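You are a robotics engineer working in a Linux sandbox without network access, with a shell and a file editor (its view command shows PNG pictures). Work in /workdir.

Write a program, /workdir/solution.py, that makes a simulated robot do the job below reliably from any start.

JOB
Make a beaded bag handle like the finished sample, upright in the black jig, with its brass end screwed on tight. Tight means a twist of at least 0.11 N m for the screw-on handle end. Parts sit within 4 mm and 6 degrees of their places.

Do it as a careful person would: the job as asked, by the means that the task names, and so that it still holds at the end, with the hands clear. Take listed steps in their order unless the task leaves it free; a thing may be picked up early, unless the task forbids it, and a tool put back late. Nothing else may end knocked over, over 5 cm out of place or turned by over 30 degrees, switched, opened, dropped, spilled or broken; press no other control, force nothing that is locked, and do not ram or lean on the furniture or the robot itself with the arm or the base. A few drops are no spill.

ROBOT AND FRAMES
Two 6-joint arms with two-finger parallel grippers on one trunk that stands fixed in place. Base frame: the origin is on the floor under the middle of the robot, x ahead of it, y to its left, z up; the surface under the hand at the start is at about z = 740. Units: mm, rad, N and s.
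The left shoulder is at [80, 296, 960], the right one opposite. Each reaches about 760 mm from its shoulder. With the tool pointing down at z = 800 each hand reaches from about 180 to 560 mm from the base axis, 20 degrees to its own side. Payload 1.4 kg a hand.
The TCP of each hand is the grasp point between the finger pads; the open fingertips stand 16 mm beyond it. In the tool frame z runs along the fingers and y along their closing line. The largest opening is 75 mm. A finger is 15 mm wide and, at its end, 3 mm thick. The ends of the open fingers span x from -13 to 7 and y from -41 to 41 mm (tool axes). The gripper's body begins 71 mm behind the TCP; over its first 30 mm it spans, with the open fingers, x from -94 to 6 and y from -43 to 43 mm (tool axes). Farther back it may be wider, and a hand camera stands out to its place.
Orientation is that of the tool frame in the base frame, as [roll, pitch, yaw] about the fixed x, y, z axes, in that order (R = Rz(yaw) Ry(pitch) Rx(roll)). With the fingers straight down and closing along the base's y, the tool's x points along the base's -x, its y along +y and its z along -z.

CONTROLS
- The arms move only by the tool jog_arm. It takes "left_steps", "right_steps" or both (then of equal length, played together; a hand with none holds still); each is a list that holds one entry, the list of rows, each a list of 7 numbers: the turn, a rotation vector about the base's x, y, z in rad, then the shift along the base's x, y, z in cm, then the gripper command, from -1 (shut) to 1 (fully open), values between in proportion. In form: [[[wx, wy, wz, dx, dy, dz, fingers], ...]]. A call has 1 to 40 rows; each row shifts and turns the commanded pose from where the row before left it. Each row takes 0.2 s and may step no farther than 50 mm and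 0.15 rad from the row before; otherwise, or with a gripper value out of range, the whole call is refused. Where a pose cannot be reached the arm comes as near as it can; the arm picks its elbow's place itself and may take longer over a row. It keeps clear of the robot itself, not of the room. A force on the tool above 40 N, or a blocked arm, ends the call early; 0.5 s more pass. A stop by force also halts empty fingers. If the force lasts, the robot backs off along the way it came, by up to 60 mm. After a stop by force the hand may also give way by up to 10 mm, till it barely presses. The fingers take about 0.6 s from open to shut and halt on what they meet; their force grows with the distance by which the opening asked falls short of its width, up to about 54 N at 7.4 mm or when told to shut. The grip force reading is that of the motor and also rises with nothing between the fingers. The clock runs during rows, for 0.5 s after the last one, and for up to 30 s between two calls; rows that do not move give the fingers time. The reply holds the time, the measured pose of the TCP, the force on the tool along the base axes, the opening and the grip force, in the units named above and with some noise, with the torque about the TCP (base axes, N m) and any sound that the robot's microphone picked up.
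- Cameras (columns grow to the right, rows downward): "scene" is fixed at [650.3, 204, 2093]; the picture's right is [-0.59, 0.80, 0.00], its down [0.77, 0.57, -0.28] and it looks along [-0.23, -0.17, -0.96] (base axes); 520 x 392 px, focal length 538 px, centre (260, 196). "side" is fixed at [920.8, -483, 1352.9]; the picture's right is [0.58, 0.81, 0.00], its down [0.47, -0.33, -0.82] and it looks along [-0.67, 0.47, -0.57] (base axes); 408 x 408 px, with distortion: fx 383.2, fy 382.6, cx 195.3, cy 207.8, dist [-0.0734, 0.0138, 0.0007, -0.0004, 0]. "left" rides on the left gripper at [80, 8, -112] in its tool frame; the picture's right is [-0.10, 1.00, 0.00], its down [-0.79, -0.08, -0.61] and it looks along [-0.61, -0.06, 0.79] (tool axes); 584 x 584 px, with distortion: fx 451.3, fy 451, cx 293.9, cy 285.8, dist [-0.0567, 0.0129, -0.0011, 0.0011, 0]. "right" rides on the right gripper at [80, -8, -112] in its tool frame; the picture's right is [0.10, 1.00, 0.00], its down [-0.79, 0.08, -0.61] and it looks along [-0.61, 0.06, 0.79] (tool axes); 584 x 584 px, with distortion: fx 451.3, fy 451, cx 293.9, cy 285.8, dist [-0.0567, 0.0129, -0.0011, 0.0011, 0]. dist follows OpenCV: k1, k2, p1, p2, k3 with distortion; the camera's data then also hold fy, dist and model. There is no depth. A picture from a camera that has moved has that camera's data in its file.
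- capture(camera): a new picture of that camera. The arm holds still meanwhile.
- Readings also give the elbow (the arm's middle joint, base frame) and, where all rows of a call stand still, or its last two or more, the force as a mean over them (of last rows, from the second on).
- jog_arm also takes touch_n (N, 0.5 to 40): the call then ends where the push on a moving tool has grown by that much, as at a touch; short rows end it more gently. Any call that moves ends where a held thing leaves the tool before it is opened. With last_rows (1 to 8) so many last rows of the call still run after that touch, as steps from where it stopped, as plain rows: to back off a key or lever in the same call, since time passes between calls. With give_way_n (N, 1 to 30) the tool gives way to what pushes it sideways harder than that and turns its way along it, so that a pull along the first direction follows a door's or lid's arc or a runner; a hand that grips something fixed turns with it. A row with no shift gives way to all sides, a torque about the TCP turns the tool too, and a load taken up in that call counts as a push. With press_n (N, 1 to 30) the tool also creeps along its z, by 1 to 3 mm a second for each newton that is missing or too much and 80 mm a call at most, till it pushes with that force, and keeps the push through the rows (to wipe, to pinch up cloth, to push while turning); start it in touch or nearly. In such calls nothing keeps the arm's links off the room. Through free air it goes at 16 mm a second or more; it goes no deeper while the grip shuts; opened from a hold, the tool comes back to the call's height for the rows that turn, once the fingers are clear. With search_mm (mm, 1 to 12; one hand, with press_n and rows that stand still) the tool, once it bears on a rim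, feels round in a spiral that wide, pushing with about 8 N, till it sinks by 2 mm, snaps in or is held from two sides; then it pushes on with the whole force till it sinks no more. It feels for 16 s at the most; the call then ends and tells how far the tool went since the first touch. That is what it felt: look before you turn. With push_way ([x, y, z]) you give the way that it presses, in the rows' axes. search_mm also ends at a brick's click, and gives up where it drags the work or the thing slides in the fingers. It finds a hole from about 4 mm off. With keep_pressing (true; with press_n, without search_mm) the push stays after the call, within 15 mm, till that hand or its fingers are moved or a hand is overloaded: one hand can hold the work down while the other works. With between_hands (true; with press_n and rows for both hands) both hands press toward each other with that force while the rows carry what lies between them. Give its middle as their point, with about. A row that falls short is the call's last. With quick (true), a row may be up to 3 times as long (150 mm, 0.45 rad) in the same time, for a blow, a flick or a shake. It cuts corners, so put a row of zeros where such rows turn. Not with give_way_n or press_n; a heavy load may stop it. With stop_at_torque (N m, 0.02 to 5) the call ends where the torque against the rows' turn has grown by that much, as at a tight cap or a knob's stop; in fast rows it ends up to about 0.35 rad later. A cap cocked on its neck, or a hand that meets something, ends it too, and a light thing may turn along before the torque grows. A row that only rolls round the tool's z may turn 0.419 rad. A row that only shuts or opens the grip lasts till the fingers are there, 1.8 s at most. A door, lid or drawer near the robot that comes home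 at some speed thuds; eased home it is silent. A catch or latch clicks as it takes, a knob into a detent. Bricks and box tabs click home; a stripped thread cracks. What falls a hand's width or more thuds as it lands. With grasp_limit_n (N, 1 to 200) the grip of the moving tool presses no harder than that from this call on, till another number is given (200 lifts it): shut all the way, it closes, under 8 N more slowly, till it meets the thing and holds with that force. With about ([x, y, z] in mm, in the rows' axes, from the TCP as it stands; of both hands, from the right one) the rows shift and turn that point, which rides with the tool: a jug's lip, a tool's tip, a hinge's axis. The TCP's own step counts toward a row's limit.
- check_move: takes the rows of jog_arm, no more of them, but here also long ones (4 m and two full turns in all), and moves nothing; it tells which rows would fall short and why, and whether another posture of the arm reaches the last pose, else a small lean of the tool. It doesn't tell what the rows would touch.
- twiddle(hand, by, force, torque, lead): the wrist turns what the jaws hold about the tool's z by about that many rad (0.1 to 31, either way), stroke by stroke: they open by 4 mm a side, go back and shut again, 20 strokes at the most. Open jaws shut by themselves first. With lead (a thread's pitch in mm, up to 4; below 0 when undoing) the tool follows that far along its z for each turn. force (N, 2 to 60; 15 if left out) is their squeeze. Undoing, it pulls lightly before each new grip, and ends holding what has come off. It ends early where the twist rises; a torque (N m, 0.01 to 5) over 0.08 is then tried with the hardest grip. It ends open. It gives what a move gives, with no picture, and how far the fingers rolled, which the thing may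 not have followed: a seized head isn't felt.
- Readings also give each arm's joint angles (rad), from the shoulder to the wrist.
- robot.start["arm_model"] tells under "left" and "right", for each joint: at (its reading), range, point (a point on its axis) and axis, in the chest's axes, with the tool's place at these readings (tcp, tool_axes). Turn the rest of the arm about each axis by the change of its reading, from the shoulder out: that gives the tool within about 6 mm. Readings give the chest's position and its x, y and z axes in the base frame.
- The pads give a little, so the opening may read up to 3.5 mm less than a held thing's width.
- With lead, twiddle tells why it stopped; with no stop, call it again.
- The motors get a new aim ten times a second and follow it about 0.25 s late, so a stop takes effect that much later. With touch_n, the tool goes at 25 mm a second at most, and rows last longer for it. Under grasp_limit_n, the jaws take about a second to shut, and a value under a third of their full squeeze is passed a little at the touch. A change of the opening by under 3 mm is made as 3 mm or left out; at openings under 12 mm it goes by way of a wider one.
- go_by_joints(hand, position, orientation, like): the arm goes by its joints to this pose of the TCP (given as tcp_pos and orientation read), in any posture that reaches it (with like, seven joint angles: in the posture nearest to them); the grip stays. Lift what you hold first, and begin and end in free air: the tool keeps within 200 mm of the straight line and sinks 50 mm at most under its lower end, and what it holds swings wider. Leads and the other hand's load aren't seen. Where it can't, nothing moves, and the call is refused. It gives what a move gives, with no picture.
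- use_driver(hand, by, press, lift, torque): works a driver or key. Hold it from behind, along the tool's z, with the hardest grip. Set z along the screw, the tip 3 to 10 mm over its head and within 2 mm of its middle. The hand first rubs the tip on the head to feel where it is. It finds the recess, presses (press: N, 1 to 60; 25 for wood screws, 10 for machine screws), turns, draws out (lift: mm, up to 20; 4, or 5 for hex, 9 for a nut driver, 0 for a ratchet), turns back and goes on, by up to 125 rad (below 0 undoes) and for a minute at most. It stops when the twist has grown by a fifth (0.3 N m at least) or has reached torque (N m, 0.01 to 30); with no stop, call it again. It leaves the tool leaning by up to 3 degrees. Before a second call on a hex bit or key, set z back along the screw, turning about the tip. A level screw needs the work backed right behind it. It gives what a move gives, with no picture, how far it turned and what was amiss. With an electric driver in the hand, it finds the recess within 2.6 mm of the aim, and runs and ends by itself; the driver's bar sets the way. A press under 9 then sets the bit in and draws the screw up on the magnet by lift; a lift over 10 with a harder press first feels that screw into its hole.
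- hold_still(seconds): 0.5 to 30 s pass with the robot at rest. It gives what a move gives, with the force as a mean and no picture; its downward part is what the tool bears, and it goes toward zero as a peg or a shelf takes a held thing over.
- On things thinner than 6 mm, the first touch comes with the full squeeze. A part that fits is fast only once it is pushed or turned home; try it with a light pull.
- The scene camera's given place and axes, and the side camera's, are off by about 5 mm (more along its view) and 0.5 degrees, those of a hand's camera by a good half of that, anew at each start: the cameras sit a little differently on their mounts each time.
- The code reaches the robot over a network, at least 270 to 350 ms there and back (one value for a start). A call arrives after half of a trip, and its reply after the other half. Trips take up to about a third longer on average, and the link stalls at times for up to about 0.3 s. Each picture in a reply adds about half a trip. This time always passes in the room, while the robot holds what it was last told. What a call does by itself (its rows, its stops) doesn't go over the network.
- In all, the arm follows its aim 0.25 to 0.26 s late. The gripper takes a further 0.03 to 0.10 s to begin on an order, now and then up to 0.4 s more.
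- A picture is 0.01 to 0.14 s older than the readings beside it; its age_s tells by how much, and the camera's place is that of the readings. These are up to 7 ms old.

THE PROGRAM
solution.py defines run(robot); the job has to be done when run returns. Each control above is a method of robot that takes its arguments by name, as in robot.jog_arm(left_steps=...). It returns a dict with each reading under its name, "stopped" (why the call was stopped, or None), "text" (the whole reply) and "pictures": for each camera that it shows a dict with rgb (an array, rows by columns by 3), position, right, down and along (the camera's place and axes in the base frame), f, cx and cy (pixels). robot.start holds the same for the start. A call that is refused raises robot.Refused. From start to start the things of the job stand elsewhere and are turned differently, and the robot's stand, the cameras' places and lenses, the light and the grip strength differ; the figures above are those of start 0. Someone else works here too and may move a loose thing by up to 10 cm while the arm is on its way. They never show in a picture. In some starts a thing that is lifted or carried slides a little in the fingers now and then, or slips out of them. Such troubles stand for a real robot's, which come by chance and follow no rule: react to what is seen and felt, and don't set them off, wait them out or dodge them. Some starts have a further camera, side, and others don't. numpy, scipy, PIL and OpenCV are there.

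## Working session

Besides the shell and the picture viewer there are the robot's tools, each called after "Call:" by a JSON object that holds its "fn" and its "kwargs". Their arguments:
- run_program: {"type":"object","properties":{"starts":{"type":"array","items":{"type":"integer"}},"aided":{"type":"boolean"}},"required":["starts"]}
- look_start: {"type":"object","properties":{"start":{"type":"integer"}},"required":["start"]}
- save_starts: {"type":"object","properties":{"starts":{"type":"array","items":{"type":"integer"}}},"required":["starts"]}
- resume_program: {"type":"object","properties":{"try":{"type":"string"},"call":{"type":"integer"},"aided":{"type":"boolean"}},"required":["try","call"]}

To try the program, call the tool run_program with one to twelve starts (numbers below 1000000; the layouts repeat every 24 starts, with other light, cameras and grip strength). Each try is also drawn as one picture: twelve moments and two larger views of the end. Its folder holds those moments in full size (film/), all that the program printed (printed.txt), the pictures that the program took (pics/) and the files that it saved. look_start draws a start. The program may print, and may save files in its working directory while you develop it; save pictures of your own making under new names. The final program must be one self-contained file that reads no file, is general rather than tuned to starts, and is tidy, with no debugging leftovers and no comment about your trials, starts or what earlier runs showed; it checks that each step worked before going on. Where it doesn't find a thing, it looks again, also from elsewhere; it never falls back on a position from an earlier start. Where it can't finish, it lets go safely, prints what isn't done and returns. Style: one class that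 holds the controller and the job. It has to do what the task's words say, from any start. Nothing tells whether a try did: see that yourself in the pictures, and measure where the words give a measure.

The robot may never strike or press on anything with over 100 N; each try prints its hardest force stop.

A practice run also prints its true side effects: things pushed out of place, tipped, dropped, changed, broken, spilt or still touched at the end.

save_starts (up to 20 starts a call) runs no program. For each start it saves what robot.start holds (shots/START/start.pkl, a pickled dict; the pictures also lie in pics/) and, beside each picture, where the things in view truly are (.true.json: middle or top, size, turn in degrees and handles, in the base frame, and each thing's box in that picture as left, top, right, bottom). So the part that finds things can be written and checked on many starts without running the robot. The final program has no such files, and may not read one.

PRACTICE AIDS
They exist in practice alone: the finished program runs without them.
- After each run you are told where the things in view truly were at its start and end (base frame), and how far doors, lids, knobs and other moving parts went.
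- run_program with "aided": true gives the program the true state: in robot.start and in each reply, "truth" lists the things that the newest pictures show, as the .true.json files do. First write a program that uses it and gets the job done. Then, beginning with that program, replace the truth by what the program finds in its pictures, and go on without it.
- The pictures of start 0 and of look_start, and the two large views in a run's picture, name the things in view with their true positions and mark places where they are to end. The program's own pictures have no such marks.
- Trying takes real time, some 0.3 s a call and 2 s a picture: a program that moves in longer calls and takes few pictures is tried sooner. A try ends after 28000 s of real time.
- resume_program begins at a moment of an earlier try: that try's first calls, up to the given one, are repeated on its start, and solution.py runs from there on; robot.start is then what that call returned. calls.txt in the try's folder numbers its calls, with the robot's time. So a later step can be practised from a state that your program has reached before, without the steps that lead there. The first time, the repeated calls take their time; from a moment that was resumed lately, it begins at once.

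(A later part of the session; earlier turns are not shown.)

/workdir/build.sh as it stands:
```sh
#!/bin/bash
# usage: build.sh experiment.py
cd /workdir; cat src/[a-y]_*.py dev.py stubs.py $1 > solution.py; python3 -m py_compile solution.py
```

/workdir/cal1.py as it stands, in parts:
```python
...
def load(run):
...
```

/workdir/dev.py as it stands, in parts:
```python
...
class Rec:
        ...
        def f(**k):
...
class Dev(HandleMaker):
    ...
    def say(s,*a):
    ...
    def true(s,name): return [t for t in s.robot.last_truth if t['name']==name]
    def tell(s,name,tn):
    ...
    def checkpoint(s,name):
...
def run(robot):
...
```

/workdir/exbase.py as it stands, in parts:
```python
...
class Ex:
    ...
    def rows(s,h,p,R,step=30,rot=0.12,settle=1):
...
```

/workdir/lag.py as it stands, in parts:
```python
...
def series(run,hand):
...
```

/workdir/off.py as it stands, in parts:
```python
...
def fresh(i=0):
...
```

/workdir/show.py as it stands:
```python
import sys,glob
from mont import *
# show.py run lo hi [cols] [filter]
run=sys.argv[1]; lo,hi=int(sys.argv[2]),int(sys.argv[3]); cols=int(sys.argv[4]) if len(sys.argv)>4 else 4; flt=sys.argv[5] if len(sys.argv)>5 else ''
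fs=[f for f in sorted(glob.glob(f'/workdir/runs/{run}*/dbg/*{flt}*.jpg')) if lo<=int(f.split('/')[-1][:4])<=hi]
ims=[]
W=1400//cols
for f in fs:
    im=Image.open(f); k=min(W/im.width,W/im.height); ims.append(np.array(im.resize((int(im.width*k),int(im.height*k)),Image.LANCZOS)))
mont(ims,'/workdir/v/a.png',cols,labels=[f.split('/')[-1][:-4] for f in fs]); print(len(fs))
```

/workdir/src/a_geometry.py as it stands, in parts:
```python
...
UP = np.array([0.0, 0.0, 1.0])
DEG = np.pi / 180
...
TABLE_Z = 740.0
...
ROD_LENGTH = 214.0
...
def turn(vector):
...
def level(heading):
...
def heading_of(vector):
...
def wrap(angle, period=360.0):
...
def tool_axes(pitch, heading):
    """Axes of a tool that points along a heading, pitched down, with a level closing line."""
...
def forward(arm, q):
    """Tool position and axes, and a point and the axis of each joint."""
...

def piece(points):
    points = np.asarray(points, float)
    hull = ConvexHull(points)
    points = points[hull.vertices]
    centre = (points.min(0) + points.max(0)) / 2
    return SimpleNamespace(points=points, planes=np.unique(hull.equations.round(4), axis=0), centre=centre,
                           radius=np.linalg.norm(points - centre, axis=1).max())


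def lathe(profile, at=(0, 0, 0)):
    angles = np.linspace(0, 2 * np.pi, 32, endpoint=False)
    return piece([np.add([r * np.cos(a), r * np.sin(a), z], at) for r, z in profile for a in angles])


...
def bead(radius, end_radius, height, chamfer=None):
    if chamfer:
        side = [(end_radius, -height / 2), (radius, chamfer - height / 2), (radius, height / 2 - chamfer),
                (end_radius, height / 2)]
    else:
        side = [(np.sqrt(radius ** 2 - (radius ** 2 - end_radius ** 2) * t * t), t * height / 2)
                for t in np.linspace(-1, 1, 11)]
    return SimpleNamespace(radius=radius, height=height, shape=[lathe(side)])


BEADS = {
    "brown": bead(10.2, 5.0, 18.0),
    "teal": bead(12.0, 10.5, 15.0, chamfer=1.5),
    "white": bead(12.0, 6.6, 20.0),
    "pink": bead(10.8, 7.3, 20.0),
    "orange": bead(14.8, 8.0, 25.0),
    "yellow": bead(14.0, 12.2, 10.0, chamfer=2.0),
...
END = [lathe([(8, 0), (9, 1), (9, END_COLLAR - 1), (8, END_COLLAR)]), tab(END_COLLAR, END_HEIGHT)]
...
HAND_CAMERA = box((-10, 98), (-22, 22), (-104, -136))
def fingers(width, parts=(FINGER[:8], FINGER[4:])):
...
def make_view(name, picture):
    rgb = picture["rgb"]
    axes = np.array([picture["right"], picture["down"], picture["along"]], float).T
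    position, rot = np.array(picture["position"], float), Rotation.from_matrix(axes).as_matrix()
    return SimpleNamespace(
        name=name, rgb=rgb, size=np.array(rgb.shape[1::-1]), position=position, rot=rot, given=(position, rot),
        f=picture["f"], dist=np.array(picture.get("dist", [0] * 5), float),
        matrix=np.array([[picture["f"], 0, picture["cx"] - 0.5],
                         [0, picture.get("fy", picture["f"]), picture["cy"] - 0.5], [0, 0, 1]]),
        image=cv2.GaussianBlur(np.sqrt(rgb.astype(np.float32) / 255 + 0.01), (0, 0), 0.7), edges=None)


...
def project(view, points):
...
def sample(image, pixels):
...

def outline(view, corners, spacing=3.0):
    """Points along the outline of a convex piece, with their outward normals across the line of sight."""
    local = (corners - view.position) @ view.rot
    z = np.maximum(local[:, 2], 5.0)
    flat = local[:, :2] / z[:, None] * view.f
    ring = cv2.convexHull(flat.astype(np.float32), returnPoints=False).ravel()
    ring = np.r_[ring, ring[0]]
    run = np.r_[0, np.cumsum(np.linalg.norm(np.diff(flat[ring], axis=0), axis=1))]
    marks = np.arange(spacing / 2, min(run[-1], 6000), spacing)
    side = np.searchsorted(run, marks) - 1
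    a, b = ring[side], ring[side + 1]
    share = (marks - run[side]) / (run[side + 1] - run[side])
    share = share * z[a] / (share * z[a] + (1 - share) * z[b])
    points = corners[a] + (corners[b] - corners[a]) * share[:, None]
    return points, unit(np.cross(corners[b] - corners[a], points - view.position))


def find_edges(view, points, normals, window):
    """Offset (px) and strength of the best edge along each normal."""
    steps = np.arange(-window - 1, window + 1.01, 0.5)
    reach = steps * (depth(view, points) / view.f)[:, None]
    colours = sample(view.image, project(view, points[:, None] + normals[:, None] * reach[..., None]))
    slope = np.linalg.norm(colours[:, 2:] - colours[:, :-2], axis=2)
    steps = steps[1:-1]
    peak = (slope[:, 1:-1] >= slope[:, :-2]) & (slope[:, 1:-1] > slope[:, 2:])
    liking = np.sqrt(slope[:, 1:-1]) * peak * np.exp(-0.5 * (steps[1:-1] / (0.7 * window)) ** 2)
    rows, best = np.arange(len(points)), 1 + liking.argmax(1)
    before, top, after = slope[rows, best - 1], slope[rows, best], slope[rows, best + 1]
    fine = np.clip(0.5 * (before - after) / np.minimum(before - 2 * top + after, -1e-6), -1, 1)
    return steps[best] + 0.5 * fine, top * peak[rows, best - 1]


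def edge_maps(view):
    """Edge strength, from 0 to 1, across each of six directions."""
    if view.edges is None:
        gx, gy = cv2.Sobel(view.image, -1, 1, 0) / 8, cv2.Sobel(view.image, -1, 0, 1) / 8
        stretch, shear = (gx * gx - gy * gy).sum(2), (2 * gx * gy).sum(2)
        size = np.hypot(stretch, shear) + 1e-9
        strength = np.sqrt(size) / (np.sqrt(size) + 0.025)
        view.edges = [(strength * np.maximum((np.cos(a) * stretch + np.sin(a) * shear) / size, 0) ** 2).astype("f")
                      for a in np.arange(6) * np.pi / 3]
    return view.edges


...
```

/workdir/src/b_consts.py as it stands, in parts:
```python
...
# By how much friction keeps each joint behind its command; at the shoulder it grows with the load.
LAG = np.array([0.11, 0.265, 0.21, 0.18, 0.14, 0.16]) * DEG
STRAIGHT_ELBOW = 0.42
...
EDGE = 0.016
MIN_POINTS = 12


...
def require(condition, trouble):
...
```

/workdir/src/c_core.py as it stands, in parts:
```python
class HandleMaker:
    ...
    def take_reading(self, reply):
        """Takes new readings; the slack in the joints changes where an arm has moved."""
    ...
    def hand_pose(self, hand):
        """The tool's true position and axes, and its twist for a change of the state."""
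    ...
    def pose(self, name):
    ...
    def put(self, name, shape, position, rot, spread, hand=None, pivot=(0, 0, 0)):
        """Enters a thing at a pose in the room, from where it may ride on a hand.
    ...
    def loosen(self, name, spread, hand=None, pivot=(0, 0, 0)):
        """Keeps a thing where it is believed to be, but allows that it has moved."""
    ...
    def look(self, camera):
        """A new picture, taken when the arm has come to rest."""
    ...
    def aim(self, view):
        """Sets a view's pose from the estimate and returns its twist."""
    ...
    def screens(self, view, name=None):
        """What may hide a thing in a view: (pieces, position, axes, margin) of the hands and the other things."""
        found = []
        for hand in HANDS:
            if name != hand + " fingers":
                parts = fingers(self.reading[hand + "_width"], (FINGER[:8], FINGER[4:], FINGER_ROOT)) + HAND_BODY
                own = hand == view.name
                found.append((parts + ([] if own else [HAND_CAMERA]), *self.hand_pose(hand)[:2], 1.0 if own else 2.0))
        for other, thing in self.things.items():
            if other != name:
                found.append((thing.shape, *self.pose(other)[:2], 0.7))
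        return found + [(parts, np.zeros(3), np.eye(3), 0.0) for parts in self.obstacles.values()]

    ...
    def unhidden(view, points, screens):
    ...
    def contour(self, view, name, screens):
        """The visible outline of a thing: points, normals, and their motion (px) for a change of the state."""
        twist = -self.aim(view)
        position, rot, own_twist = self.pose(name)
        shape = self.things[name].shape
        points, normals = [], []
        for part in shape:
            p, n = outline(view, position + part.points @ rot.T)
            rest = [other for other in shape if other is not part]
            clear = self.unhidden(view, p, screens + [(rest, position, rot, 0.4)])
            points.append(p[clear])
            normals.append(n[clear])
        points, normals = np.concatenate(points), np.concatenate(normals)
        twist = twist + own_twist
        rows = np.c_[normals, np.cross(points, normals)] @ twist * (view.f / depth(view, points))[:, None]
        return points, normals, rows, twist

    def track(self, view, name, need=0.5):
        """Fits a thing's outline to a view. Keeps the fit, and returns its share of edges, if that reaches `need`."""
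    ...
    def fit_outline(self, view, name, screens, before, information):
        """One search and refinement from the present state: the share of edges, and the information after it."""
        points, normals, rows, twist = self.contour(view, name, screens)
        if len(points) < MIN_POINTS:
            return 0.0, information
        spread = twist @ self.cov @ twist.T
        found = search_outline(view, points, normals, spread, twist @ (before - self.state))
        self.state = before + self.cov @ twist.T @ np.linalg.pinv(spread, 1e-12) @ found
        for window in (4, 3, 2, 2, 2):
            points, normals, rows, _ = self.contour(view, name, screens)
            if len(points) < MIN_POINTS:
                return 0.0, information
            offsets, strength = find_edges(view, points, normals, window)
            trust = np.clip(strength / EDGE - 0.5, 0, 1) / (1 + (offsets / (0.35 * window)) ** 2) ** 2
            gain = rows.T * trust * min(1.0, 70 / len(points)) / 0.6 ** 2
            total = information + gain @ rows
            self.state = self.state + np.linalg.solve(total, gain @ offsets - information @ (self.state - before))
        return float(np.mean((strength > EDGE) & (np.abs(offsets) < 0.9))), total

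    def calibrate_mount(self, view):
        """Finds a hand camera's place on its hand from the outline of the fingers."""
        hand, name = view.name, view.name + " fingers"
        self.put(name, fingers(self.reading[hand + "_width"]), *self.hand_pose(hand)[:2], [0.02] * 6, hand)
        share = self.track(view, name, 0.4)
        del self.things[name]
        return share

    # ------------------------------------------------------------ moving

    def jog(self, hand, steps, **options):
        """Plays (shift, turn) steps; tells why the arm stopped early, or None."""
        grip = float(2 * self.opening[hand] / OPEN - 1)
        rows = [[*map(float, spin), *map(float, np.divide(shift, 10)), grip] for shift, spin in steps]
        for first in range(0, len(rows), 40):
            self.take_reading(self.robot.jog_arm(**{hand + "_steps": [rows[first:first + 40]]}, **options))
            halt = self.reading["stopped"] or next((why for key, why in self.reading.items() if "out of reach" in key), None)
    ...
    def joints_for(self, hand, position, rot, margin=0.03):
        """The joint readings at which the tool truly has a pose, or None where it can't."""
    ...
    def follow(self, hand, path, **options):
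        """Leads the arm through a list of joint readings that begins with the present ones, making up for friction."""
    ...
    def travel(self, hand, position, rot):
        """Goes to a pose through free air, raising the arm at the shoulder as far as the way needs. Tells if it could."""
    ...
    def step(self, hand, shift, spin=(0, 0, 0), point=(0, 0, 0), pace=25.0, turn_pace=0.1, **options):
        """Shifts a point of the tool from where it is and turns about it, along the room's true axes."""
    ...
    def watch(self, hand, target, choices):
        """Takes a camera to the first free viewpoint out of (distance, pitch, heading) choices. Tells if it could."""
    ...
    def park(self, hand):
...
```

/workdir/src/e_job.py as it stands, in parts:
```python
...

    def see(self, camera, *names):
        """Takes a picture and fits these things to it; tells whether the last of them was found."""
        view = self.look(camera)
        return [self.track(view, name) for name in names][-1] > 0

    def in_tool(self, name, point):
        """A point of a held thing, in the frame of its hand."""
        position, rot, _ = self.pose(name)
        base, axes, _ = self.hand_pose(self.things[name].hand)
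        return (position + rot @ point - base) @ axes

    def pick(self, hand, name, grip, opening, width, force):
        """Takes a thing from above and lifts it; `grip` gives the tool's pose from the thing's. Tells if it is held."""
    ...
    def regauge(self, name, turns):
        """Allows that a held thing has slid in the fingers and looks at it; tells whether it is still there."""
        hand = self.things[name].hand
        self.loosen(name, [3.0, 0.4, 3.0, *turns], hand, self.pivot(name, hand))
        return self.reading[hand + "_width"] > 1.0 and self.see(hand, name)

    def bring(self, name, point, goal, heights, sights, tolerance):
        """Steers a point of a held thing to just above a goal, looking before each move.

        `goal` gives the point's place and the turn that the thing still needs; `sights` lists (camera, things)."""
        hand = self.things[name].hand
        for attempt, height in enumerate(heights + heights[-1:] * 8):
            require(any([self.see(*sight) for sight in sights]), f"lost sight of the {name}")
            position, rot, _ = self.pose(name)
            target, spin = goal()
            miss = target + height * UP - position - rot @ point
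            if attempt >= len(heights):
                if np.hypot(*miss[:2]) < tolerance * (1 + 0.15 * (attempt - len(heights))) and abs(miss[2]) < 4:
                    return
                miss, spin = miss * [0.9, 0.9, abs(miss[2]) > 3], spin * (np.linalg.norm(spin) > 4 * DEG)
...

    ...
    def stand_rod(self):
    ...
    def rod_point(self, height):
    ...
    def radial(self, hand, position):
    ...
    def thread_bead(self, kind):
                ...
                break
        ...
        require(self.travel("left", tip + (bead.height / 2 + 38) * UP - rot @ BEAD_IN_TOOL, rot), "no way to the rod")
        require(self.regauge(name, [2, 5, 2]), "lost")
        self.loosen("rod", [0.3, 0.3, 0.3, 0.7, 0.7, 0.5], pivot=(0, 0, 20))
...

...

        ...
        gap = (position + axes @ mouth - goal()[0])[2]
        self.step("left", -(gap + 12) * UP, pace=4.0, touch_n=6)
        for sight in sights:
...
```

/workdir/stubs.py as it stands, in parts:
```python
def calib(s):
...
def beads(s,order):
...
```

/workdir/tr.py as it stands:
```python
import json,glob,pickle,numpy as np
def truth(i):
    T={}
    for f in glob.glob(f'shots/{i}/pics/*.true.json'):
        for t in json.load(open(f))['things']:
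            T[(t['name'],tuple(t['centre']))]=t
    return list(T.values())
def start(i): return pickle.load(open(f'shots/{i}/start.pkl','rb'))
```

View /workdir/v/a.png

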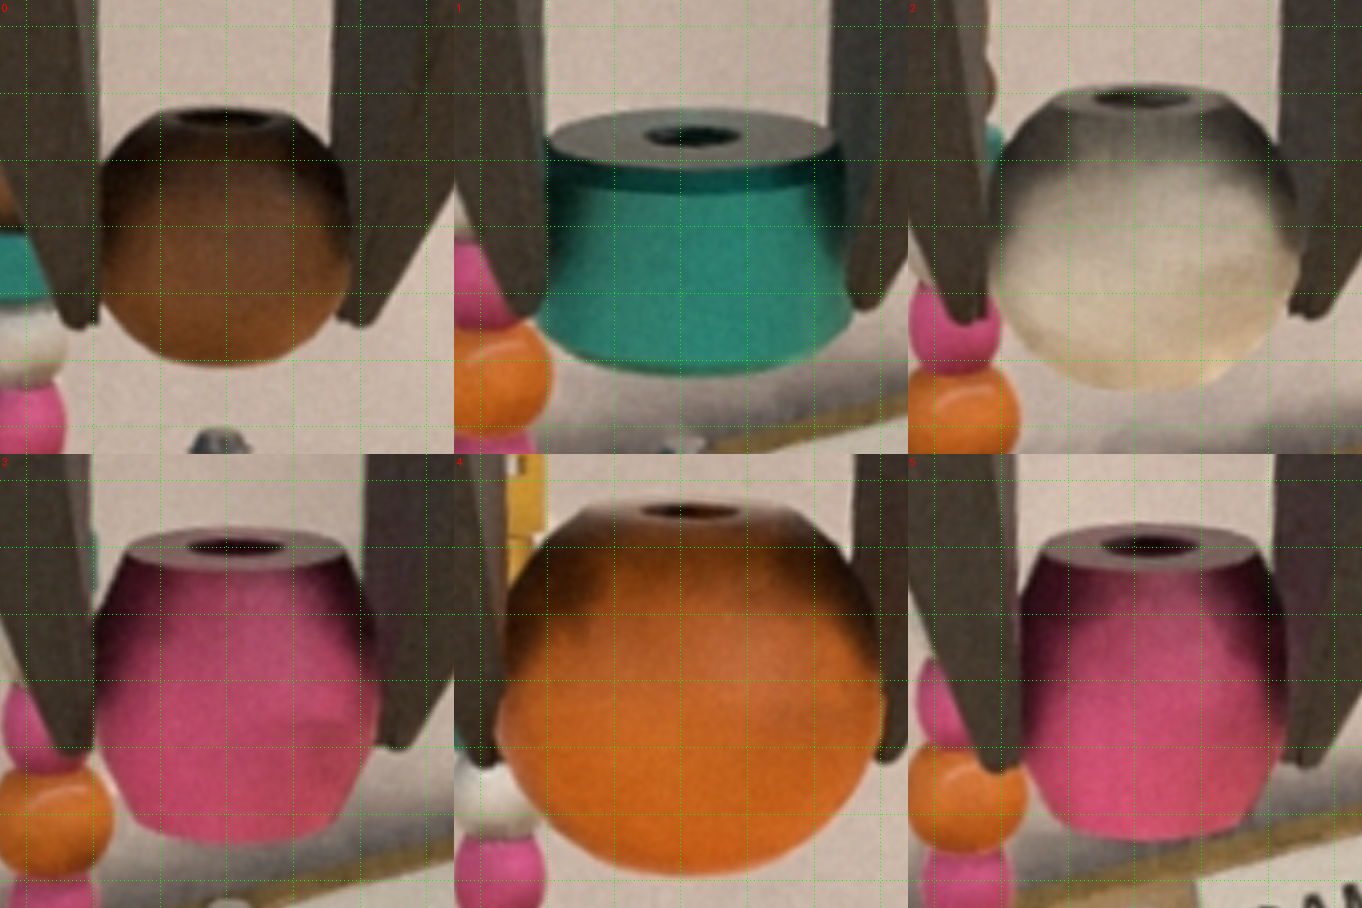

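```bash
cd /workdir && python3 - <<'E'
p='src/a_geometry.py'; t=open(p).read()
t=t.replace('''                           radius=np.linalg.norm(points - centre, axis=1).max())


def lathe(profile, at=(0, 0, 0)):
    angles = np.linspace(0, 2 * np.pi, 32, endpoint=False)
    return piece([np.add([r * np.cos(a), r * np.sin(a), z], at) for r, z in profile for a in angles])
''','''                           radius=np.linalg.norm(points - centre, axis=1).max(), marks=marks)


def circle(radius, z):
    return np.array([radius * level(angle) + z * UP for angle in np.linspace(0, 360, 32, endpoint=False)])


def lathe(profile, at=(0, 0, 0), marks=()):
    return piece(np.concatenate([circle(*ring) for ring in profile]) + at, marks)
''')
t=t.replace('''def piece(points):
''','''def piece(points, marks=()):
    """The convex hull of points; marks are closed lines that show on its faces."""
''')
t=t.replace('''    return SimpleNamespace(radius=radius, height=height, shape=[lathe(side)])''','''    marks = [circle(r, z) for r in (3.6, end_radius) for z in (-height / 2, height / 2)]
    return SimpleNamespace(radius=radius, height=height, shape=[lathe(side, marks=marks)])''')
t=t.replace('bead(10.2, 5.0, 18.0)','bead(10.5, 5.4, 18.0)').replace('bead(10.8, 7.3, 20.0)','bead(11.0, 8.1, 20.0)').replace('bead(14.8, 8.0, 25.0)','bead(15.0, 8.3, 25.0)')
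t=t.replace('def outline(view, corners, spacing=3.0):','def outline(view, corners):')
t=t.replace('''    marks = np.arange(spacing / 2, min(run[-1], 6000), spacing)
    side = np.searchsorted(run, marks) - 1
    a, b = ring[side], ring[side + 1]
    share = (marks - run[side]) / (run[side + 1] - run[side])
''','''    spacing = np.clip(run[-1] / 60, 1.5, 3.0)
    stops = np.arange(spacing / 2, min(run[-1], 6000), spacing)
    side = np.searchsorted(run, stops) - 1
    a, b = ring[side], ring[side + 1]
    share = (stops - run[side]) / (run[side + 1] - run[side])
''')
open(p,'w').write(t)
p='src/c_core.py'; t=open(p).read()
t=t.replace('''                own = hand == view.name
                found.append((parts + ([] if own else [HAND_CAMERA]), *self.hand_pose(hand)[:2], 1.0 if own else 2.0))
''','''                margin = 0.8 if hand in (view.name, name and self.things[name].hand) else 2.0
                found.append((parts + [HAND_CAMERA] * (hand != view.name), *self.hand_pose(hand)[:2], margin))
''')
t=t.replace('''            p, n = outline(view, position + part.points @ rot.T)
            rest = [other for other in shape if other is not part]
            clear = self.unhidden(view, p, screens + [(rest, position, rot, 0.4)])
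            points.append(p[clear])
            normals.append(n[clear])
''','''            rest = ([other for other in shape if other is not part], position, rot, 0.4)
            for line in (part.points, *part.marks):
                p, n = outline(view, position + line @ rot.T)
                clear = self.unhidden(view, p, screens + [rest] + [([part], position, rot, -0.1)] * (line is not part.points))
                points.append(p[clear])
                normals.append(n[clear])
''')
t=t.replace('''            gain = rows.T * trust * min(1.0, 70 / len(points)) / 0.6 ** 2
''','''            weights = trust * min(1.0, 70 / len(points)) / 0.6 ** 2
            gain = rows.T * weights - np.outer(rows.T @ weights, weights) / (weights.sum() + 1 / SWELL ** 2)
''')
a=t.index('    def calibrate_mount'); b=t.index('    # ------------------------------------------------------------ moving')
t=t[:a]+'''    def track_fingers(self, view, hand):
        """Fits the outline of a hand's fingers, which tells its own camera's mount and the other one where it is."""
        name = hand + " fingers"
        self.put(name, fingers(self.reading[hand + "_width"]), *self.hand_pose(hand)[:2], [0.02] * 6, hand)
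        self.track(view, name, 0.4)
        del self.things[name]

    def see(self, camera, *names):
        """Takes a picture and fits these things to it; returns the names of those that were found."""
        view = self.look(camera)
        for hand in {self.things[name].hand for name in names} - {None, camera}:
            self.track_fingers(view, hand)
        return {name for name in names if self.track(view, name)}

'''+t[b:]
open(p,'w').write(t)
p='src/b_consts.py'; t=open(p).read()
t=t.replace('MIN_POINTS = 12\n','SWELL = 0.8\nMIN_POINTS = 12\n')
open(p,'w').write(t)
p='src/e_job.py'; t=open(p).read()
a=t.index('    def see('); b=t.index('    def in_tool')
t=t[:a]+t[b:]
t=t.replace('[3.0, 0.4, 3.0, *turns]','[3.0, 0.8, 3.0, *turns]')
t=t.replace('''            require(any([self.see(*sight) for sight in sights]), f"lost sight of the {name}")
''','''            require(name in set().union(*[self.see(*sight) for sight in sights]), f"lost sight of the {name}")
''')
t=t.replace('pace=4.0, touch_n=6)','pace=4.0, touch_n=14)').replace('[2, 5, 2]','[2, 4, 2]')
open(p,'w').write(t)
for p in ('stubs.py','off.py','x5.py','x7.py'):
    t=open(p).read(); import re
    t=re.sub(r"s\.calibrate_mount\((make_view\(h,.*?\[h\]\))\)",r"s.track_fingers(\1,h)",t); open(p,'w').write(t)
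E
cat > x8.py <<'E'
def experiment(s):
    calib(s)
    s.say(s.stand_rod()); s.say(s.true('handle rod')); s.checkpoint('rod')
    beads(s,['brown','teal','white','pink','orange','pink','white','teal','brown']); s.checkpoint('beads')
E
./build.sh x8.py; grep -n "track_fingers" stubs.py off.py
```

```text
stubs.py:2:    for h in HANDS: s.track_fingers(make_view(h,s.robot.start['pictures'][h]),h)
off.py:14:    for h in HANDS: s.track_fingers(make_view(h,L[0][2]['pictures'][h]),h)
```

Call:
{"fn": "run_program", "kwargs": {"starts": [9], "aided": true}}

```text
start 9: the program ran to its end; ended at 567 s after 377 calls; force stops 0; side effects: none; picture: runs/016_start9/film.png
truly, at the start (base frame, mm): handle rod middle [380.0, -251.0, 766.0], turned -159.0 degrees; small round bead middle [515.0, 281.0, 759.0], turned -59.0 degrees; drum bead middle [407.0, 344.0, 757.0], turned -59.0 degrees; round bead middle [595.0, 264.0, 760.0], turned -59.0 degrees; barrel bead middle [492.0, 203.0, 760.0], turned -59.0 degrees; large round bead middle [538.0, 359.0, 763.0], turned -59.0 degrees; barrel bead middle [459.0, 375.0, 760.0], turned -59.0 degrees; round bead middle [436.0, 297.0, 760.0], turned -59.0 degrees; drum bead middle [543.0, 234.0, 757.0], turned -59.0 degrees; small round bead middle [510.0, 406.0, 759.0], turned -59.0 degrees; screw-on handle end middle [509.0, -168.0, 759.0], turned -82.0 degrees; rod rest middle [377.0, -244.0, 755.0], turned -69.0 degrees; bicone bead middle [487.0, 328.0, 760.0], turned -59.0 degrees; disc bead middle [464.0, 250.0, 755.0], turned -59.0 degrees; bead board middle [501.0, 304.0, 748.0], turned -59.0 degrees
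truly, at the end (base frame, mm): handle rod middle [550.0, 0.0, 859.0], turned 91.0 degrees; small round bead middle [550.0, -1.0, 793.0], turned -59.0 degrees; drum bead middle [549.0, 0.0, 809.0], turned -101.0 degrees; round bead middle [550.0, 0.0, 827.0], turned -74.0 degrees; barrel bead middle [549.0, 0.0, 847.0], turned -78.0 degrees; large round bead middle [550.0, 0.0, 869.0], turned -99.0 degrees; barrel bead middle [550.0, -1.0, 892.0], turned -100.0 degrees; round bead middle [550.0, -1.0, 912.0], turned -91.0 degrees; drum bead middle [550.0, -1.0, 930.0], turned -83.0 degrees; small round bead middle [550.0, 0.0, 946.0], turned -100.0 degrees; screw-on handle end middle [509.0, -168.0, 759.0], turned -82.0 degrees; rod rest middle [376.0, -244.0, 755.0], turned -69.0 degrees; disc bead middle [462.0, 250.0, 755.0], turned -59.0 degrees; bead board middle [500.0, 304.0, 748.0], turned -59.0 degrees; bicone bead middle [486.0, 328.0, 760.0], turned -59.0 degrees; sample handle middle [810.0, -130.0, 874.0], turned -90.0 degrees
```

```bash
cd /workdir && cat > tell.py <<'E'
import re,sys,glob,numpy as np
np.set_printoptions(precision=1,suppress=True)
for d in sorted(glob.glob(f'runs/{sys.argv[1]}*')):
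    txt=open(d+'/dbg.txt').read(); print(d)
    T=re.findall(r'\[(\d+)\] TELL (\w+) \d+ est \[(.*?)\] tilt (\d+) true \[(.*?)\] (\d+) .*?tip est \[(.*?)\] \(\[(.*?)\]',txt)
    for a,b,c in zip(T[0::3],T[1::3],T[2::3]):
        est=np.array(a[2].split(),float); true=np.array(a[4].split(','),float); tip=np.array(a[6].split(),float); rod=np.array(a[7].split(','),float)
        print(a[0],a[1],'est',(est-tip),'true',true-[2*rod[0]-550,2*rod[1],966],'tilt',a[3],a[5],'| in',b[4],'| end',c[4])
E
python3 tell.py 016; grep -E "heard|stopped|Error|Setback" runs/016_start9/dbg.txt | cut -c1-170;  grep -E "track right (brown|teal|white|pink|orange)" runs/016_start9/dbg.txt | awk '{print $4,$6,$8}' | tr '\n' ';' | cut -c1-1500; grep -E "grasp_limit" -A2 runs/016_start9/dbg.txt | cut -c1-150 | head -16
```

```text
runs/016_start9
94 brown est [ 0.4 -0.1 15.7] true [ 1.  0. 15.] tilt 0 3 | in 550.0, -2.0, 963.0 | end 551.0, 0.0, 793.0
133 teal est [-0.6 -0.1 15.9] true [ 0.  0. 16.] tilt 0 1 | in 550.0, 1.0, 962.0 | end 550.0, 0.0, 809.0
166 white est [-0.2 -0.3 21.3] true [ 0. -1. 21.] tilt 0 2 | in 550.0, -1.0, 964.0 | end 550.0, 0.0, 827.0
199 pink est [ 0.2 -0.4 18.2] true [ 0. -1. 18.] tilt 0 0 | in 552.0, 0.0, 965.0 | end 550.0, 0.0, 847.0
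248 orange est [-1.1  0.6 18.3] true [-1.  1. 17.] tilt 1 5 | in 549.0, 0.0, 970.0 | end 550.0, 0.0, 869.0
278 pink est [-0.2 -0.  16.9] true [ 0.  0. 16.] tilt 0 0 | in 550.0, 0.0, 965.0 | end 550.0, -1.0, 892.0
308 white est [-0.3 -0.2 19.9] true [ 0. -1. 19.] tilt 1 3 | in 550.0, -1.0, 964.0 | end 550.0, -1.0, 912.0
339 teal est [ 0.  -0.  14.6] true [ 0.  0. 14.] tilt 0 1 | in 550.0, -1.0, 964.0 | end 550.0, -1.0, 930.0
370 brown est [ 0.2  0.2 16.9] true [ 0.  0. 16.] tilt 1 5 | in 549.0, 1.0, 964.0 | end 550.0, 0.0, 946.0
[55] jog right n=9 [ -1.01  -0.96 -26.25] -> [542.8   -2.02 853.88] pitch 20.7 head -11.1 F [-0.2, -0.7, -0.5] T [0.0, -0.05, -0.01] w 4.2 59.0 {'touch_n': 8} stopped in 
brown 1.00 n=30);brown 1.00 n=30);brown 1.00 n=28);brown 0.89 n=27);brown 0.67 n=72);teal 0.65 n=50);teal 0.98 n=48);teal 0.91 n=45);teal 0.96 n=45);teal 0.98 n=45);teal 0.00 n=46);teal 0.73 n=44);teal 0.72 n=116);white 0.69 n=49);white 0.00 n=48);white 0.00 n=48);white 0.61 n=48);white 0.83 n=45);white 0.76 n=75);pink 0.00 n=52);pink 0.60 n=49);pink 0.00 n=48);pink 0.00 n=48);pink 0.00 n=46);pink 0.78 n=92);orange 0.00 n=57);orange 0.00 n=56);orange 0.61 n=55);orange 0.00 n=55);orange 0.76 n=55);orange 0.71 n=55);orange 0.71 n=55);orange 0.58 n=55);orange 0.69 n=54);orange 0.00 n=54);orange 0.00 n=107);pink 0.69 n=52);pink 0.69 n=51);pink 0.00 n=51);pink 0.67 n=48);pink 0.76 n=104);white 0.73 n=47);white 0.70 n=47);white 0.62 n=47);white 0.85 n=48);white 0.95 n=94);teal 0.91 n=57);teal 0.84 n=56);teal 0.66 n=53);teal 0.00 n=51);teal 0.66 n=117);brown 0.69 n=38);brown 0.00 n=35);brown 0.74 n=28);brown 0.92 n=24);brown 0.77 n=65);
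[31] jog right n=3 [0. 0. 0.] -> [ 387.69 -279.82  773.  ] pitch 110.1 head -248.9 F [-1.9, -0.3, 0.4] T [0.01, 0.0, -0.03] w 4.2 58.9 {'grasp_limit_n
[32] jog right n=7 [ 2.9   1.15 17.6 ] -> [ 389.1  -278.79  787.33] pitch 109.9 head -248.9 F [-0.6, 0.4, -1.1] T [-0.05, -0.03, -0.01] w 4.2 59.1  
[33] jog right n=7 [ 0.42 -1.36 59.77] -> [ 388.33 -279.29  847.19] pitch 109.9 head -248.8 F [0.3, 0.4, -1.2] T [-0.05, -0.04, 0.0] w 4.2 58.8  
--
[81] jog left n=3 [0. 0. 0.] -> [510.83 278.96 767.28] pitch 46.3 head -3.0 F [0.7, 0.8, 0.0] T [-0.02, -0.04, 0.04] w 19.3 27.7 {'grasp_limit_n': 30}
[82] jog left n=7 [ 3.76 -0.19 20.31] -> [511.22 278.76 782.56] pitch 46.4 head -3.1 F [0.3, -0.1, -0.8] T [0.0, 0.03, -0.04] w 19.3 28.1  
[83] jog left n=7 [-0.61  0.03 60.41] -> [510.23 279.3  840.5 ] pitch 46.5 head -3.0 F [-1.0, 0.4, -1.5] T [-0.02, -0.06, 0.04] w 19.3 27.4  
--
[111] jog left n=3 [0. 0. 0.] -> [401.26 341.65 767.52] pitch 48.7 head 7.5 F [0.0, 0.2, -0.1] T [0.03, 0.01, -0.01] w 21.6 27.8 {'grasp_limit_n': 30}
[112] jog left n=7 [ 3.08  0.35 17.64] -> [403.89 341.75 782.26] pitch 48.6 head 7.4 F [0.6, 0.9, -0.6] T [0.01, 0.01, 0.0] w 21.6 27.3  
[113] jog left n=7 [-0.58 -0.07 60.64] -> [403.53 341.73 841.87] pitch 48.7 head 7.4 F [0.3, -0.9, -0.7] T [-0.01, -0.03, -0.03] w 21.6 27.6  
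--
[150] jog left n=3 [0. 0. 0.] -> [587.66 264.43 768.84] pitch 49.5 head -4.4 F [-1.2, -0.5, 0.5] T [0.01, 0.01, -0.03] w 22.7 29.2 {'grasp_limit_n': 3
[151] jog left n=7 [ 3.66 -0.27 22.62] -> [591.02 264.13 786.25] pitch 48.8 head -4.4 F [0.4, 0.2, -1.3] T [0.0, -0.01, 0.01] w 22.7 29.5  
[152] jog left n=7 [-0.84  0.06 60.19] -> [589.18 264.24 844.77] pitch 49.3 head -4.4 F [2.2, 0.7, -1.1] T [-0.02, 0.01, -0.03] w 22.7 29.3  
--
```

```bash
cd /workdir && cat > lag3.py <<'E'
from lag import *
s,out=series(sys.argv[1],'left')
L=pickle.load(open(f'runs/{sys.argv[1]}/log.pkl','rb'))
idx=[j for j,o in enumerate(out) if 'grasp_limit_n' in L[o[0]][1]]
for j in idx[:4]:
    for o,o0 in zip(out[j-2:j+3],out[j-3:]):
        i,path,q0,q,st=o
        print('%3d'%i,'dcmd',' '.join('%5.2f'%v for v in (path[-1]-path[0])[:4]/DEG),' de',' '.join('%5.2f'%v for v in ((path[-1]-q)-(o0[1][-1]-o0[3]))[:4]/DEG), 'dp',forward(s.arms['left'],q)[0]-forward(s.arms['left'],q0)[0])
    print()
for j in idx: o=out[j+1]; print(forward(s.arms['left'],o[3])[0]-forward(s.arms['left'],o[2])[0],end=' ')
E
python3 lag3.py 016_start9; python3 show.py 016 160 250 6 right_[wpo]
```

```text
 79 dcmd  0.04  1.76 -0.54 -1.64  de -0.21  0.07 -0.18  0.43 dp [ 4.3 -1.6 -6. ]
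 80 dcmd -0.39  0.01  1.32 -0.93  de -0.05 -0.10  0.55 -0.26 dp [-3.4  2.2 -3.1]
 81 dcmd  0.00  0.00  0.00  0.00  de  0.04  0.04 -0.17  0.30 dp [-0.   0.2  0.2]
 82 dcmd  0.00 -3.30 -0.63  3.21  de  0.04 -0.49 -0.23 -0.06 dp [ 0.3 -0.1 15.3]
 83 dcmd  0.00 -9.98 -2.94 12.91  de  0.10 -0.25 -0.21  0.35 dp [-1.2  0.8 58.1]

108 dcmd  0.51  3.93  0.20 -4.13  de  0.09  0.01 -0.30  0.57 dp [  1.7  -1.7 -13.8]
110 dcmd  0.09  3.27  0.08 -3.36  de -0.11  0.19 -0.07 -0.23 dp [  0.3  -1.1 -11.1]
111 dcmd  0.00  0.00  0.00  0.00  de  0.12 -0.15 -0.18  0.55 dp [ 0.1  0.4 -0.3]
112 dcmd  0.00 -4.36 -0.76  4.62  de  0.04 -0.61  0.10  0.19 dp [ 2.5  0.3 14.9]
113 dcmd -0.00 -14.24 -4.17 18.42  de -0.03 -0.12  0.10 -0.15 dp [-0.6 -0.2 60. ]

147 dcmd -0.03  1.78  1.06 -2.84  de -0.17 -0.23  0.03 -0.09 dp [ -2.6  -1.  -17.6]
149 dcmd  0.00  1.28  0.09 -1.37  de  0.11 -0.09  0.18 -0.21 dp [ 0.5  0.9 -9. ]
150 dcmd  0.00  0.00  0.00  0.00  de -0.01 -0.03  0.03  0.00 dp [ 0.1 -0.1 -0.1]
151 dcmd  0.00 -2.75 -0.71  2.62  de  0.02 -0.71 -0.02  0.58 dp [ 3.4 -0.1 17.5]
152 dcmd  0.00 -7.23 -3.26 10.49  de -0.06 -0.13 -0.02 -0.24 dp [-1.9 -0.3 58.4]

180 dcmd -0.00  2.37  0.15 -2.52  de  0.03 -0.12 -0.09  0.32 dp [  1.2   0.1 -12.9]
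182 dcmd  0.00  1.87  0.35 -2.23  de -0.05 -0.13  0.02  0.10 dp [ -0.4  -0.2 -10.9]
183 dcmd  0.00  0.00  0.00  0.00  de -0.03 -0.02 -0.18  0.08 dp [-1.1 -0.1 -0.8]
184 dcmd -0.00 -3.25 -0.72  3.30  de -0.07 -0.70  0.28 -0.14 dp [ 2.7 -0.5 15.7]
185 dcmd  0.00 -9.82 -3.39 13.22  de -0.10 -0.05  0.19 -0.01 dp [ 0.4 -0.9 61. ]

[ 0.3 -0.1 15.3] [ 2.5  0.3 14.9] [ 3.4 -0.1 17.5] [ 2.7 -0.5 15.7] [-0.2 -0.1 14.5] [ 1.5  0.7 14.4] [ 1.9 -0.5 15.8] [-2.3 -0.5 13.7] [ 0.6  0.1 14.6] 20
```

View /workdir/v/a.png

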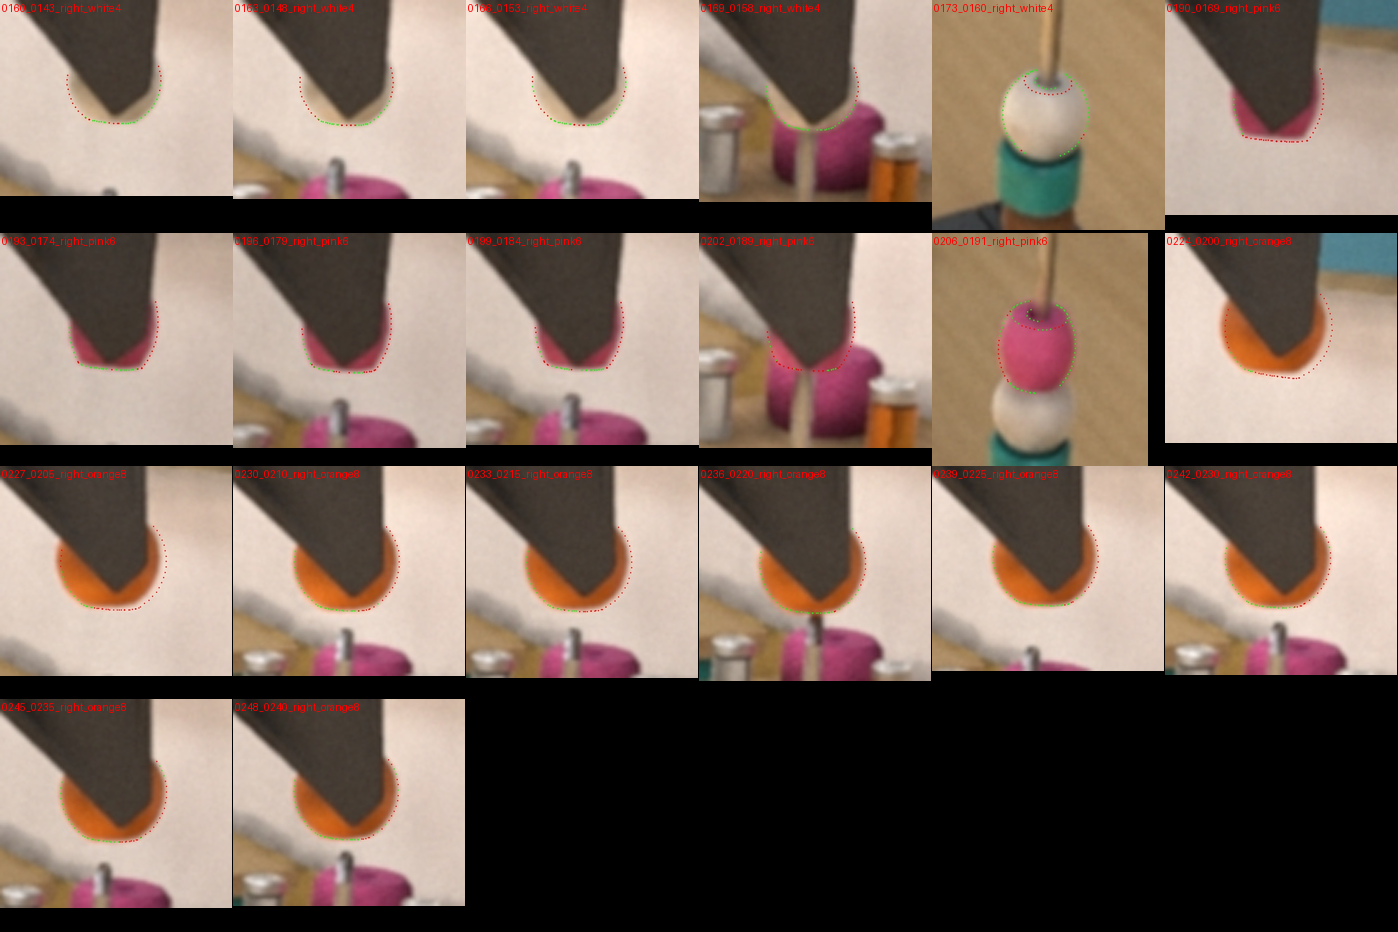

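```bash
cd /workdir && cat > gam.py <<'E'
from off import *
from scipy.optimize import least_squares
L=pickle.load(open('runs/016_start9/log.pkl','rb'))
import re
txt=open('runs/016_start9/dbg.txt').read()
# circle fit on round beads in the side view and on the stack
rows=re.findall(r'\[(\d+)\]\s+track (right|left) (orange|white|brown) \d+ ([\d.]+) .*?pos \[(.*?)\]',txt)
d=Dev.__new__(Dev); d.__dict__.update(pickle.load(open('runs/016_start9/ck_beads.pkl','rb'))); d.robot=types.SimpleNamespace(n=0); d.out='/tmp'; d.draw=False; d.obstacles={}
j=0
for n,cam,kind,sh,pos in rows:
    n=int(n); pos=np.array(pos.split(),float)
    if n not in (94,98,102,166,173,248,251,255,247,93,165,370,377,315): continue
    for k in range(n,0,-1):
        if L[k][0]=='jog_arm': d.take_reading(L[k][2]); break
    v=make_view(cam,L[n][2]['pictures'][cam]); d.aim(v); out=[]
    d.put('b',[lathe([(r,z) for r,z in {(round(np.hypot(*p[:2]),3),p[2]) for p in BEADS[kind].shape[0].points}])],pos,np.eye(3),[1]*6)
    P,N,_,_=d.contour(v,'b',d.screens(v,'b'))
    for g in (0.5,1,1.6,2.2):
        v.image=cv2.GaussianBlur((v.rgb.astype('f')/255)**g,(0,0),0.7)
        o,st=find_edges(v,P,N,4); A=np.c_[N@v.rot[:,:2],np.ones(len(P))]
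        r=least_squares(lambda x:A@x-o,np.zeros(3),loss='cauchy',f_scale=0.3); out.append('%.2f(%.2f)'%(r.x[2],np.median(np.abs(r.fun))))
    print(n,cam,kind,len(P),'z %.0f'%pos[2],out)
E
python3 gam.py
```

```text
93 left brown 47 z 984 ['-0.02(0.15)', '0.15(0.14)', '0.32(0.14)', '0.44(0.14)']
94 right brown 19 z 983 ['-0.42(0.06)', '-0.24(0.05)', '0.49(0.05)', '0.47(0.05)']
165 left white 55 z 988 ['0.08(0.23)', '0.16(0.20)', '0.21(0.19)', '0.25(0.19)']
166 right white 30 z 988 ['-0.84(0.24)', '-0.59(0.13)', '-0.58(0.13)', '-0.62(0.14)']
173 right white 55 z 828 ['0.43(0.11)', '0.35(0.11)', '0.25(0.14)', '0.15(0.17)']
247 left orange 72 z 985 ['-0.23(0.29)', '-0.04(0.22)', '0.08(0.20)', '0.18(0.26)']
248 right orange 37 z 985 ['-0.74(0.08)', '-0.53(0.08)', '-0.30(0.12)', '-0.19(0.13)']
251 right orange 35 z 971 ['-0.56(0.23)', '-0.32(0.19)', '-0.22(0.19)', '-0.21(0.16)']
255 right orange 56 z 870 ['-1.16(0.15)', '-0.82(0.19)', '-0.14(0.14)', '-0.04(0.15)']
315 right white 54 z 914 ['0.23(0.16)', '0.18(0.16)', '0.16(0.17)', '0.13(0.18)']
370 right brown 15 z 984 ['-0.91(0.09)', '-0.39(0.07)', '-0.26(0.07)', '-0.30(0.08)']
377 right brown 54 z 947 ['0.09(0.37)', '0.17(0.33)', '0.11(0.56)', '0.12(0.61)']
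```

```bash
cd /workdir && python3 - <<'E'
p='src/a_geometry.py'; t=open(p).read()
t=t.replace('''        image=cv2.GaussianBlur(np.sqrt(rgb.astype(np.float32) / 255 + 0.01), (0, 0), 0.7), edges=None)
''','''        light=cv2.GaussianBlur((rgb.astype(np.float32) / 255) ** 2.2, (0, 0), 0.7), edges=None)


def shade(light):
    """Light on a scale where an edge shows as well in shadow as in the sun."""
    return (light + 1e-4) ** 0.23
''')
a=t.index('    colours = sample(view.image'); b=t.index('def edge_maps')
t=t[:a]+'''    light = sample(view.light, project(view, points[:, None] + normals[:, None] * reach[..., None]))
    slope, strength = (np.linalg.norm(values[:, 2:] - values[:, :-2], axis=2) for values in (light, shade(light)))
    steps = steps[1:-1]
    strength = strength[:, 1:-1] * ((slope[:, 1:-1] >= slope[:, :-2]) & (slope[:, 1:-1] > slope[:, 2:]))
    liking = np.sqrt(strength) * np.exp(-0.5 * (steps[1:-1] / (0.7 * window)) ** 2)
    rows, best = np.arange(len(points)), 1 + liking.argmax(1)
    before, top, after = slope[rows, best - 1], slope[rows, best], slope[rows, best + 1]
    fine = np.clip(0.5 * (before - after) / np.minimum(before - 2 * top + after, -1e-9), -1, 1)
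    return steps[best] + 0.5 * fine, strength[rows, best - 1]


'''+t[b:]
t=t.replace('''        gx, gy = cv2.Sobel(view.image, -1, 1, 0) / 8, cv2.Sobel(view.image, -1, 0, 1) / 8
''','''        image = shade(view.light)
        gx, gy = cv2.Sobel(image, -1, 1, 0) / 8, cv2.Sobel(image, -1, 0, 1) / 8
''')
open(p,'w').write(t)
p='src/c_core.py'; t=open(p).read()
t=t.replace('''            for line in (part.points, *part.marks):
                p, n = outline(view, position + line @ rot.T)
                clear = self.unhidden(view, p, screens + [rest] + [([part], position, rot, -0.1)] * (line is not part.points))
''','''            marks = [mark for mark in part.marks if breadth(view, position + mark @ rot.T) > 3]
            for line in (part.points, *marks):
                p, n = outline(view, position + line @ rot.T)
                clear = self.unhidden(view, p, screens + [rest] + [([part], position, rot, -0.1)] * (line is not part.points))
''')
open(p,'w').write(t)
p='src/a_geometry.py'; t=open(p).read()
t=t.replace('''def outline(view''','''def breadth(view, points):
    """The least width, in pixels, of what these points span."""
    return min(cv2.minAreaRect(project(view, points).astype(np.float32))[1])


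def outline(view''')
open(p,'w').write(t)
p='src/b_consts.py'; t=open(p).read()
t=t.replace('0.265, 0.21, 0.18,','0.265, 0.15, 0.15,')
open(p,'w').write(t)
E
grep -n "view.image" src/*.py dev.py
python3 - <<'E'
import os; os.chdir('/workdir')
from off import *
from tr import truth
s=fresh(0)
for i in range(24):
    e=[t for t in truth(i) if t['name']=='screw-on handle end']
    if not e: print(i,'?'); continue
    e=e[0]; c=np.array(e['centre']); o=[]
    for p in (35,40,45):
        hs=[h for h in range(-90,120,5) if all(s.joints_for('right',np.r_[c[:2],767+r]-8*tool_axes(p,h)[:,2],tool_axes(p,h)) is not None for r in (0,60))]
        o.append((hs[0],hs[-1]) if hs else None)
    print(i,c[:2],e['yaw'],o,end=' | ' if i%2==0 else '\n')
for p in (20,25,30,35,40):
    for z in (985,1010):
        hs=[h for h in range(-90,130,3) if s.joints_for('right',np.r_[550,0,z]-8*tool_axes(p,h)[:,2],tool_axes(p,h)) is not None]; print(p,z,hs[0],hs[-1],end=' | ')
E
```

```text
0 [587. -98.] -88.0 [(-50, 90), (-50, 90), (-45, 90)] | 1 [623. -90.] -123.0 [(-40, 80), (-40, 80), (-35, 75)]
2 [ 534. -148.] -90.0 [(-65, 100), (-70, 105), (-70, 105)] | 3 [ 617. -140.] -63.0 [(-50, 85), (-50, 80), (-45, 80)]
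4 [497. -87.] -104.0 [(-60, 110), (-60, 115), (-65, 115)] | 5 [ 692. -172.] -85.0 [(-35, 60), (-30, 55), (-25, 45)]
6 [ 544. -252.] -102.0 [(-80, 90), (-85, 95), (-85, 95)] | 7 [ 685. -175.] -77.0 [(-40, 60), (-35, 55), (-25, 50)]
8 [ 695. -169.] -113.0 [(-35, 60), (-30, 50), (-20, 45)] | 9 [ 509. -168.] -82.0 [(-70, 105), (-75, 110), (-80, 110)]
10 [ 592. -193.] -94.0 [(-65, 85), (-65, 85), (-65, 85)] | 11 [ 654. -227.] -125.0 [(-55, 70), (-50, 65), (-50, 65)]
12 [ 513. -121.] -65.0 [(-65, 105), (-65, 110), (-70, 110)] | 13 [647. -94.] -65.0 [(-35, 75), (-30, 70), (-25, 65)]
14 [ 553. -167.] -75.0 [(-65, 95), (-70, 100), (-70, 100)] | 15 [ 660. -171.] -80.0 [(-45, 70), (-40, 65), (-40, 60)]
16 [ 684. -210.] -125.0 [(-45, 60), (-40, 55), (-35, 50)] | 17 [ 660. -161.] -108.0 [(-45, 70), (-40, 65), (-35, 60)]
18 [ 562. -222.] -94.0 [(-75, 90), (-75, 95), (-75, 95)] | 19 [ 662. -126.] -122.0 [(-35, 70), (-35, 65), (-30, 60)]
20 [ 484. -184.] -108.0 [(-75, 105), (-75, 105), (-80, 110)] | 21 [ 567. -126.] -79.0 [(-60, 95), (-60, 95), (-60, 95)]
22 [ 530. -222.] -117.0 [(-80, 95), (-80, 100), (-85, 100)] | 23 [733. -99.] -70.0 [(0, 35), None, None]
20 985 -33 96 | 20 1010 -30 93 | 25 985 -30 93 | 25 1010 -27 90 | 30 985 -27 90 | 30 1010 -24 87 | 35 985 -24 87 | 35 1010 -18 84 | 40 985 -18 81 | 40 1010 -15 78 | 
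```

```bash
cd /workdir && cat > x9.py <<'E'
RESUME='016_start9/ck_beads.pkl'
EN='screw-on handle end'
def tell(s):
    t=s.true(EN); r=s.true('handle rod'); p,R,_=s.pose('end')
    s.say('END est',p,'tilt',R[:2,2]/DEG,'yaw %.1f'%heading_of(R[:,1]),'| true',t and (t[0]['centre'],t[0]['foot_top_z'],t[0]['tilt'],t[0]['yaw'],{k:v for k,v in t[0].items() if k not in ('name','centre','size','yaw','tilt','foot_top_z','box')}),'rod',r and (r[0]['centre'],r[0]['tilt'],r[0]['yaw']),'tip',s.rod_point(ROD_LENGTH))
def experiment(s):
    s.park('left'); s.look('scene'); t=s.true(EN)[0]; c=np.r_[t['centre'][:2],TABLE_Z]
    s.put('end',END,c,turn((t['yaw']+90)*DEG*UP),[5,5,0.3,0.3,0.3,10])
    for h in (30,-30):
        s.say(s.watch('right',c+20*UP,[(230,p,s.radial('right',c)+h) for p in (55,50,45)])); s.see('right','end')
    def grip(p,R):
        rot=tool_axes(38,wrap(heading_of(R[:,0]),180)); return p+27*UP-9*rot[:,2],rot
    s.say('pick',s.pick('right','end',grip,44,24,40)); s.see('right','end'); tell(s)
    tip=s.rod_point(ROD_LENGTH); rot=tool_axes(38,76)
    s.say(s.travel('right',tip+(30+27)*UP-9*rot[:,2],rot))
    s.say(s.regauge('end',[2,4,2])); s.loosen("rod", [0.3, 0.3, 0.3, 0.7, 0.7, 0.5], pivot=(0, 0, 20))
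    s.say(s.watch('left',tip,[(370,p,h,40) for p in (52,47,42) for h in (-50,-40)]))
    def goal(): return s.rod_point(ROD_LENGTH), np.cross(s.pose('end')[1][:, 2], s.pose("rod")[1][:, 2])
    sights=[("right", 'end', "rod"), ("left", 'end', "rod")]
    s.bring('end',np.zeros(3),goal,[18,6],sights,0.6); tell(s); s.checkpoint('hover')
    gap=s.pose('end')[0][2]-goal()[0][2]
    s.step('right',-(gap+7)*UP,pace=4.0)
    for x in sights: s.see(*x)
    tell(s); s.checkpoint('down')
    for i in range(3):
        s.step('right',np.zeros(3),-30*DEG*UP,s.in_tool('end',np.zeros(3)))
        for x in sights: s.see(*x)
        tell(s)
    s.checkpoint('turned')
E
./build.sh x9.py
```

```text
(no output)
```

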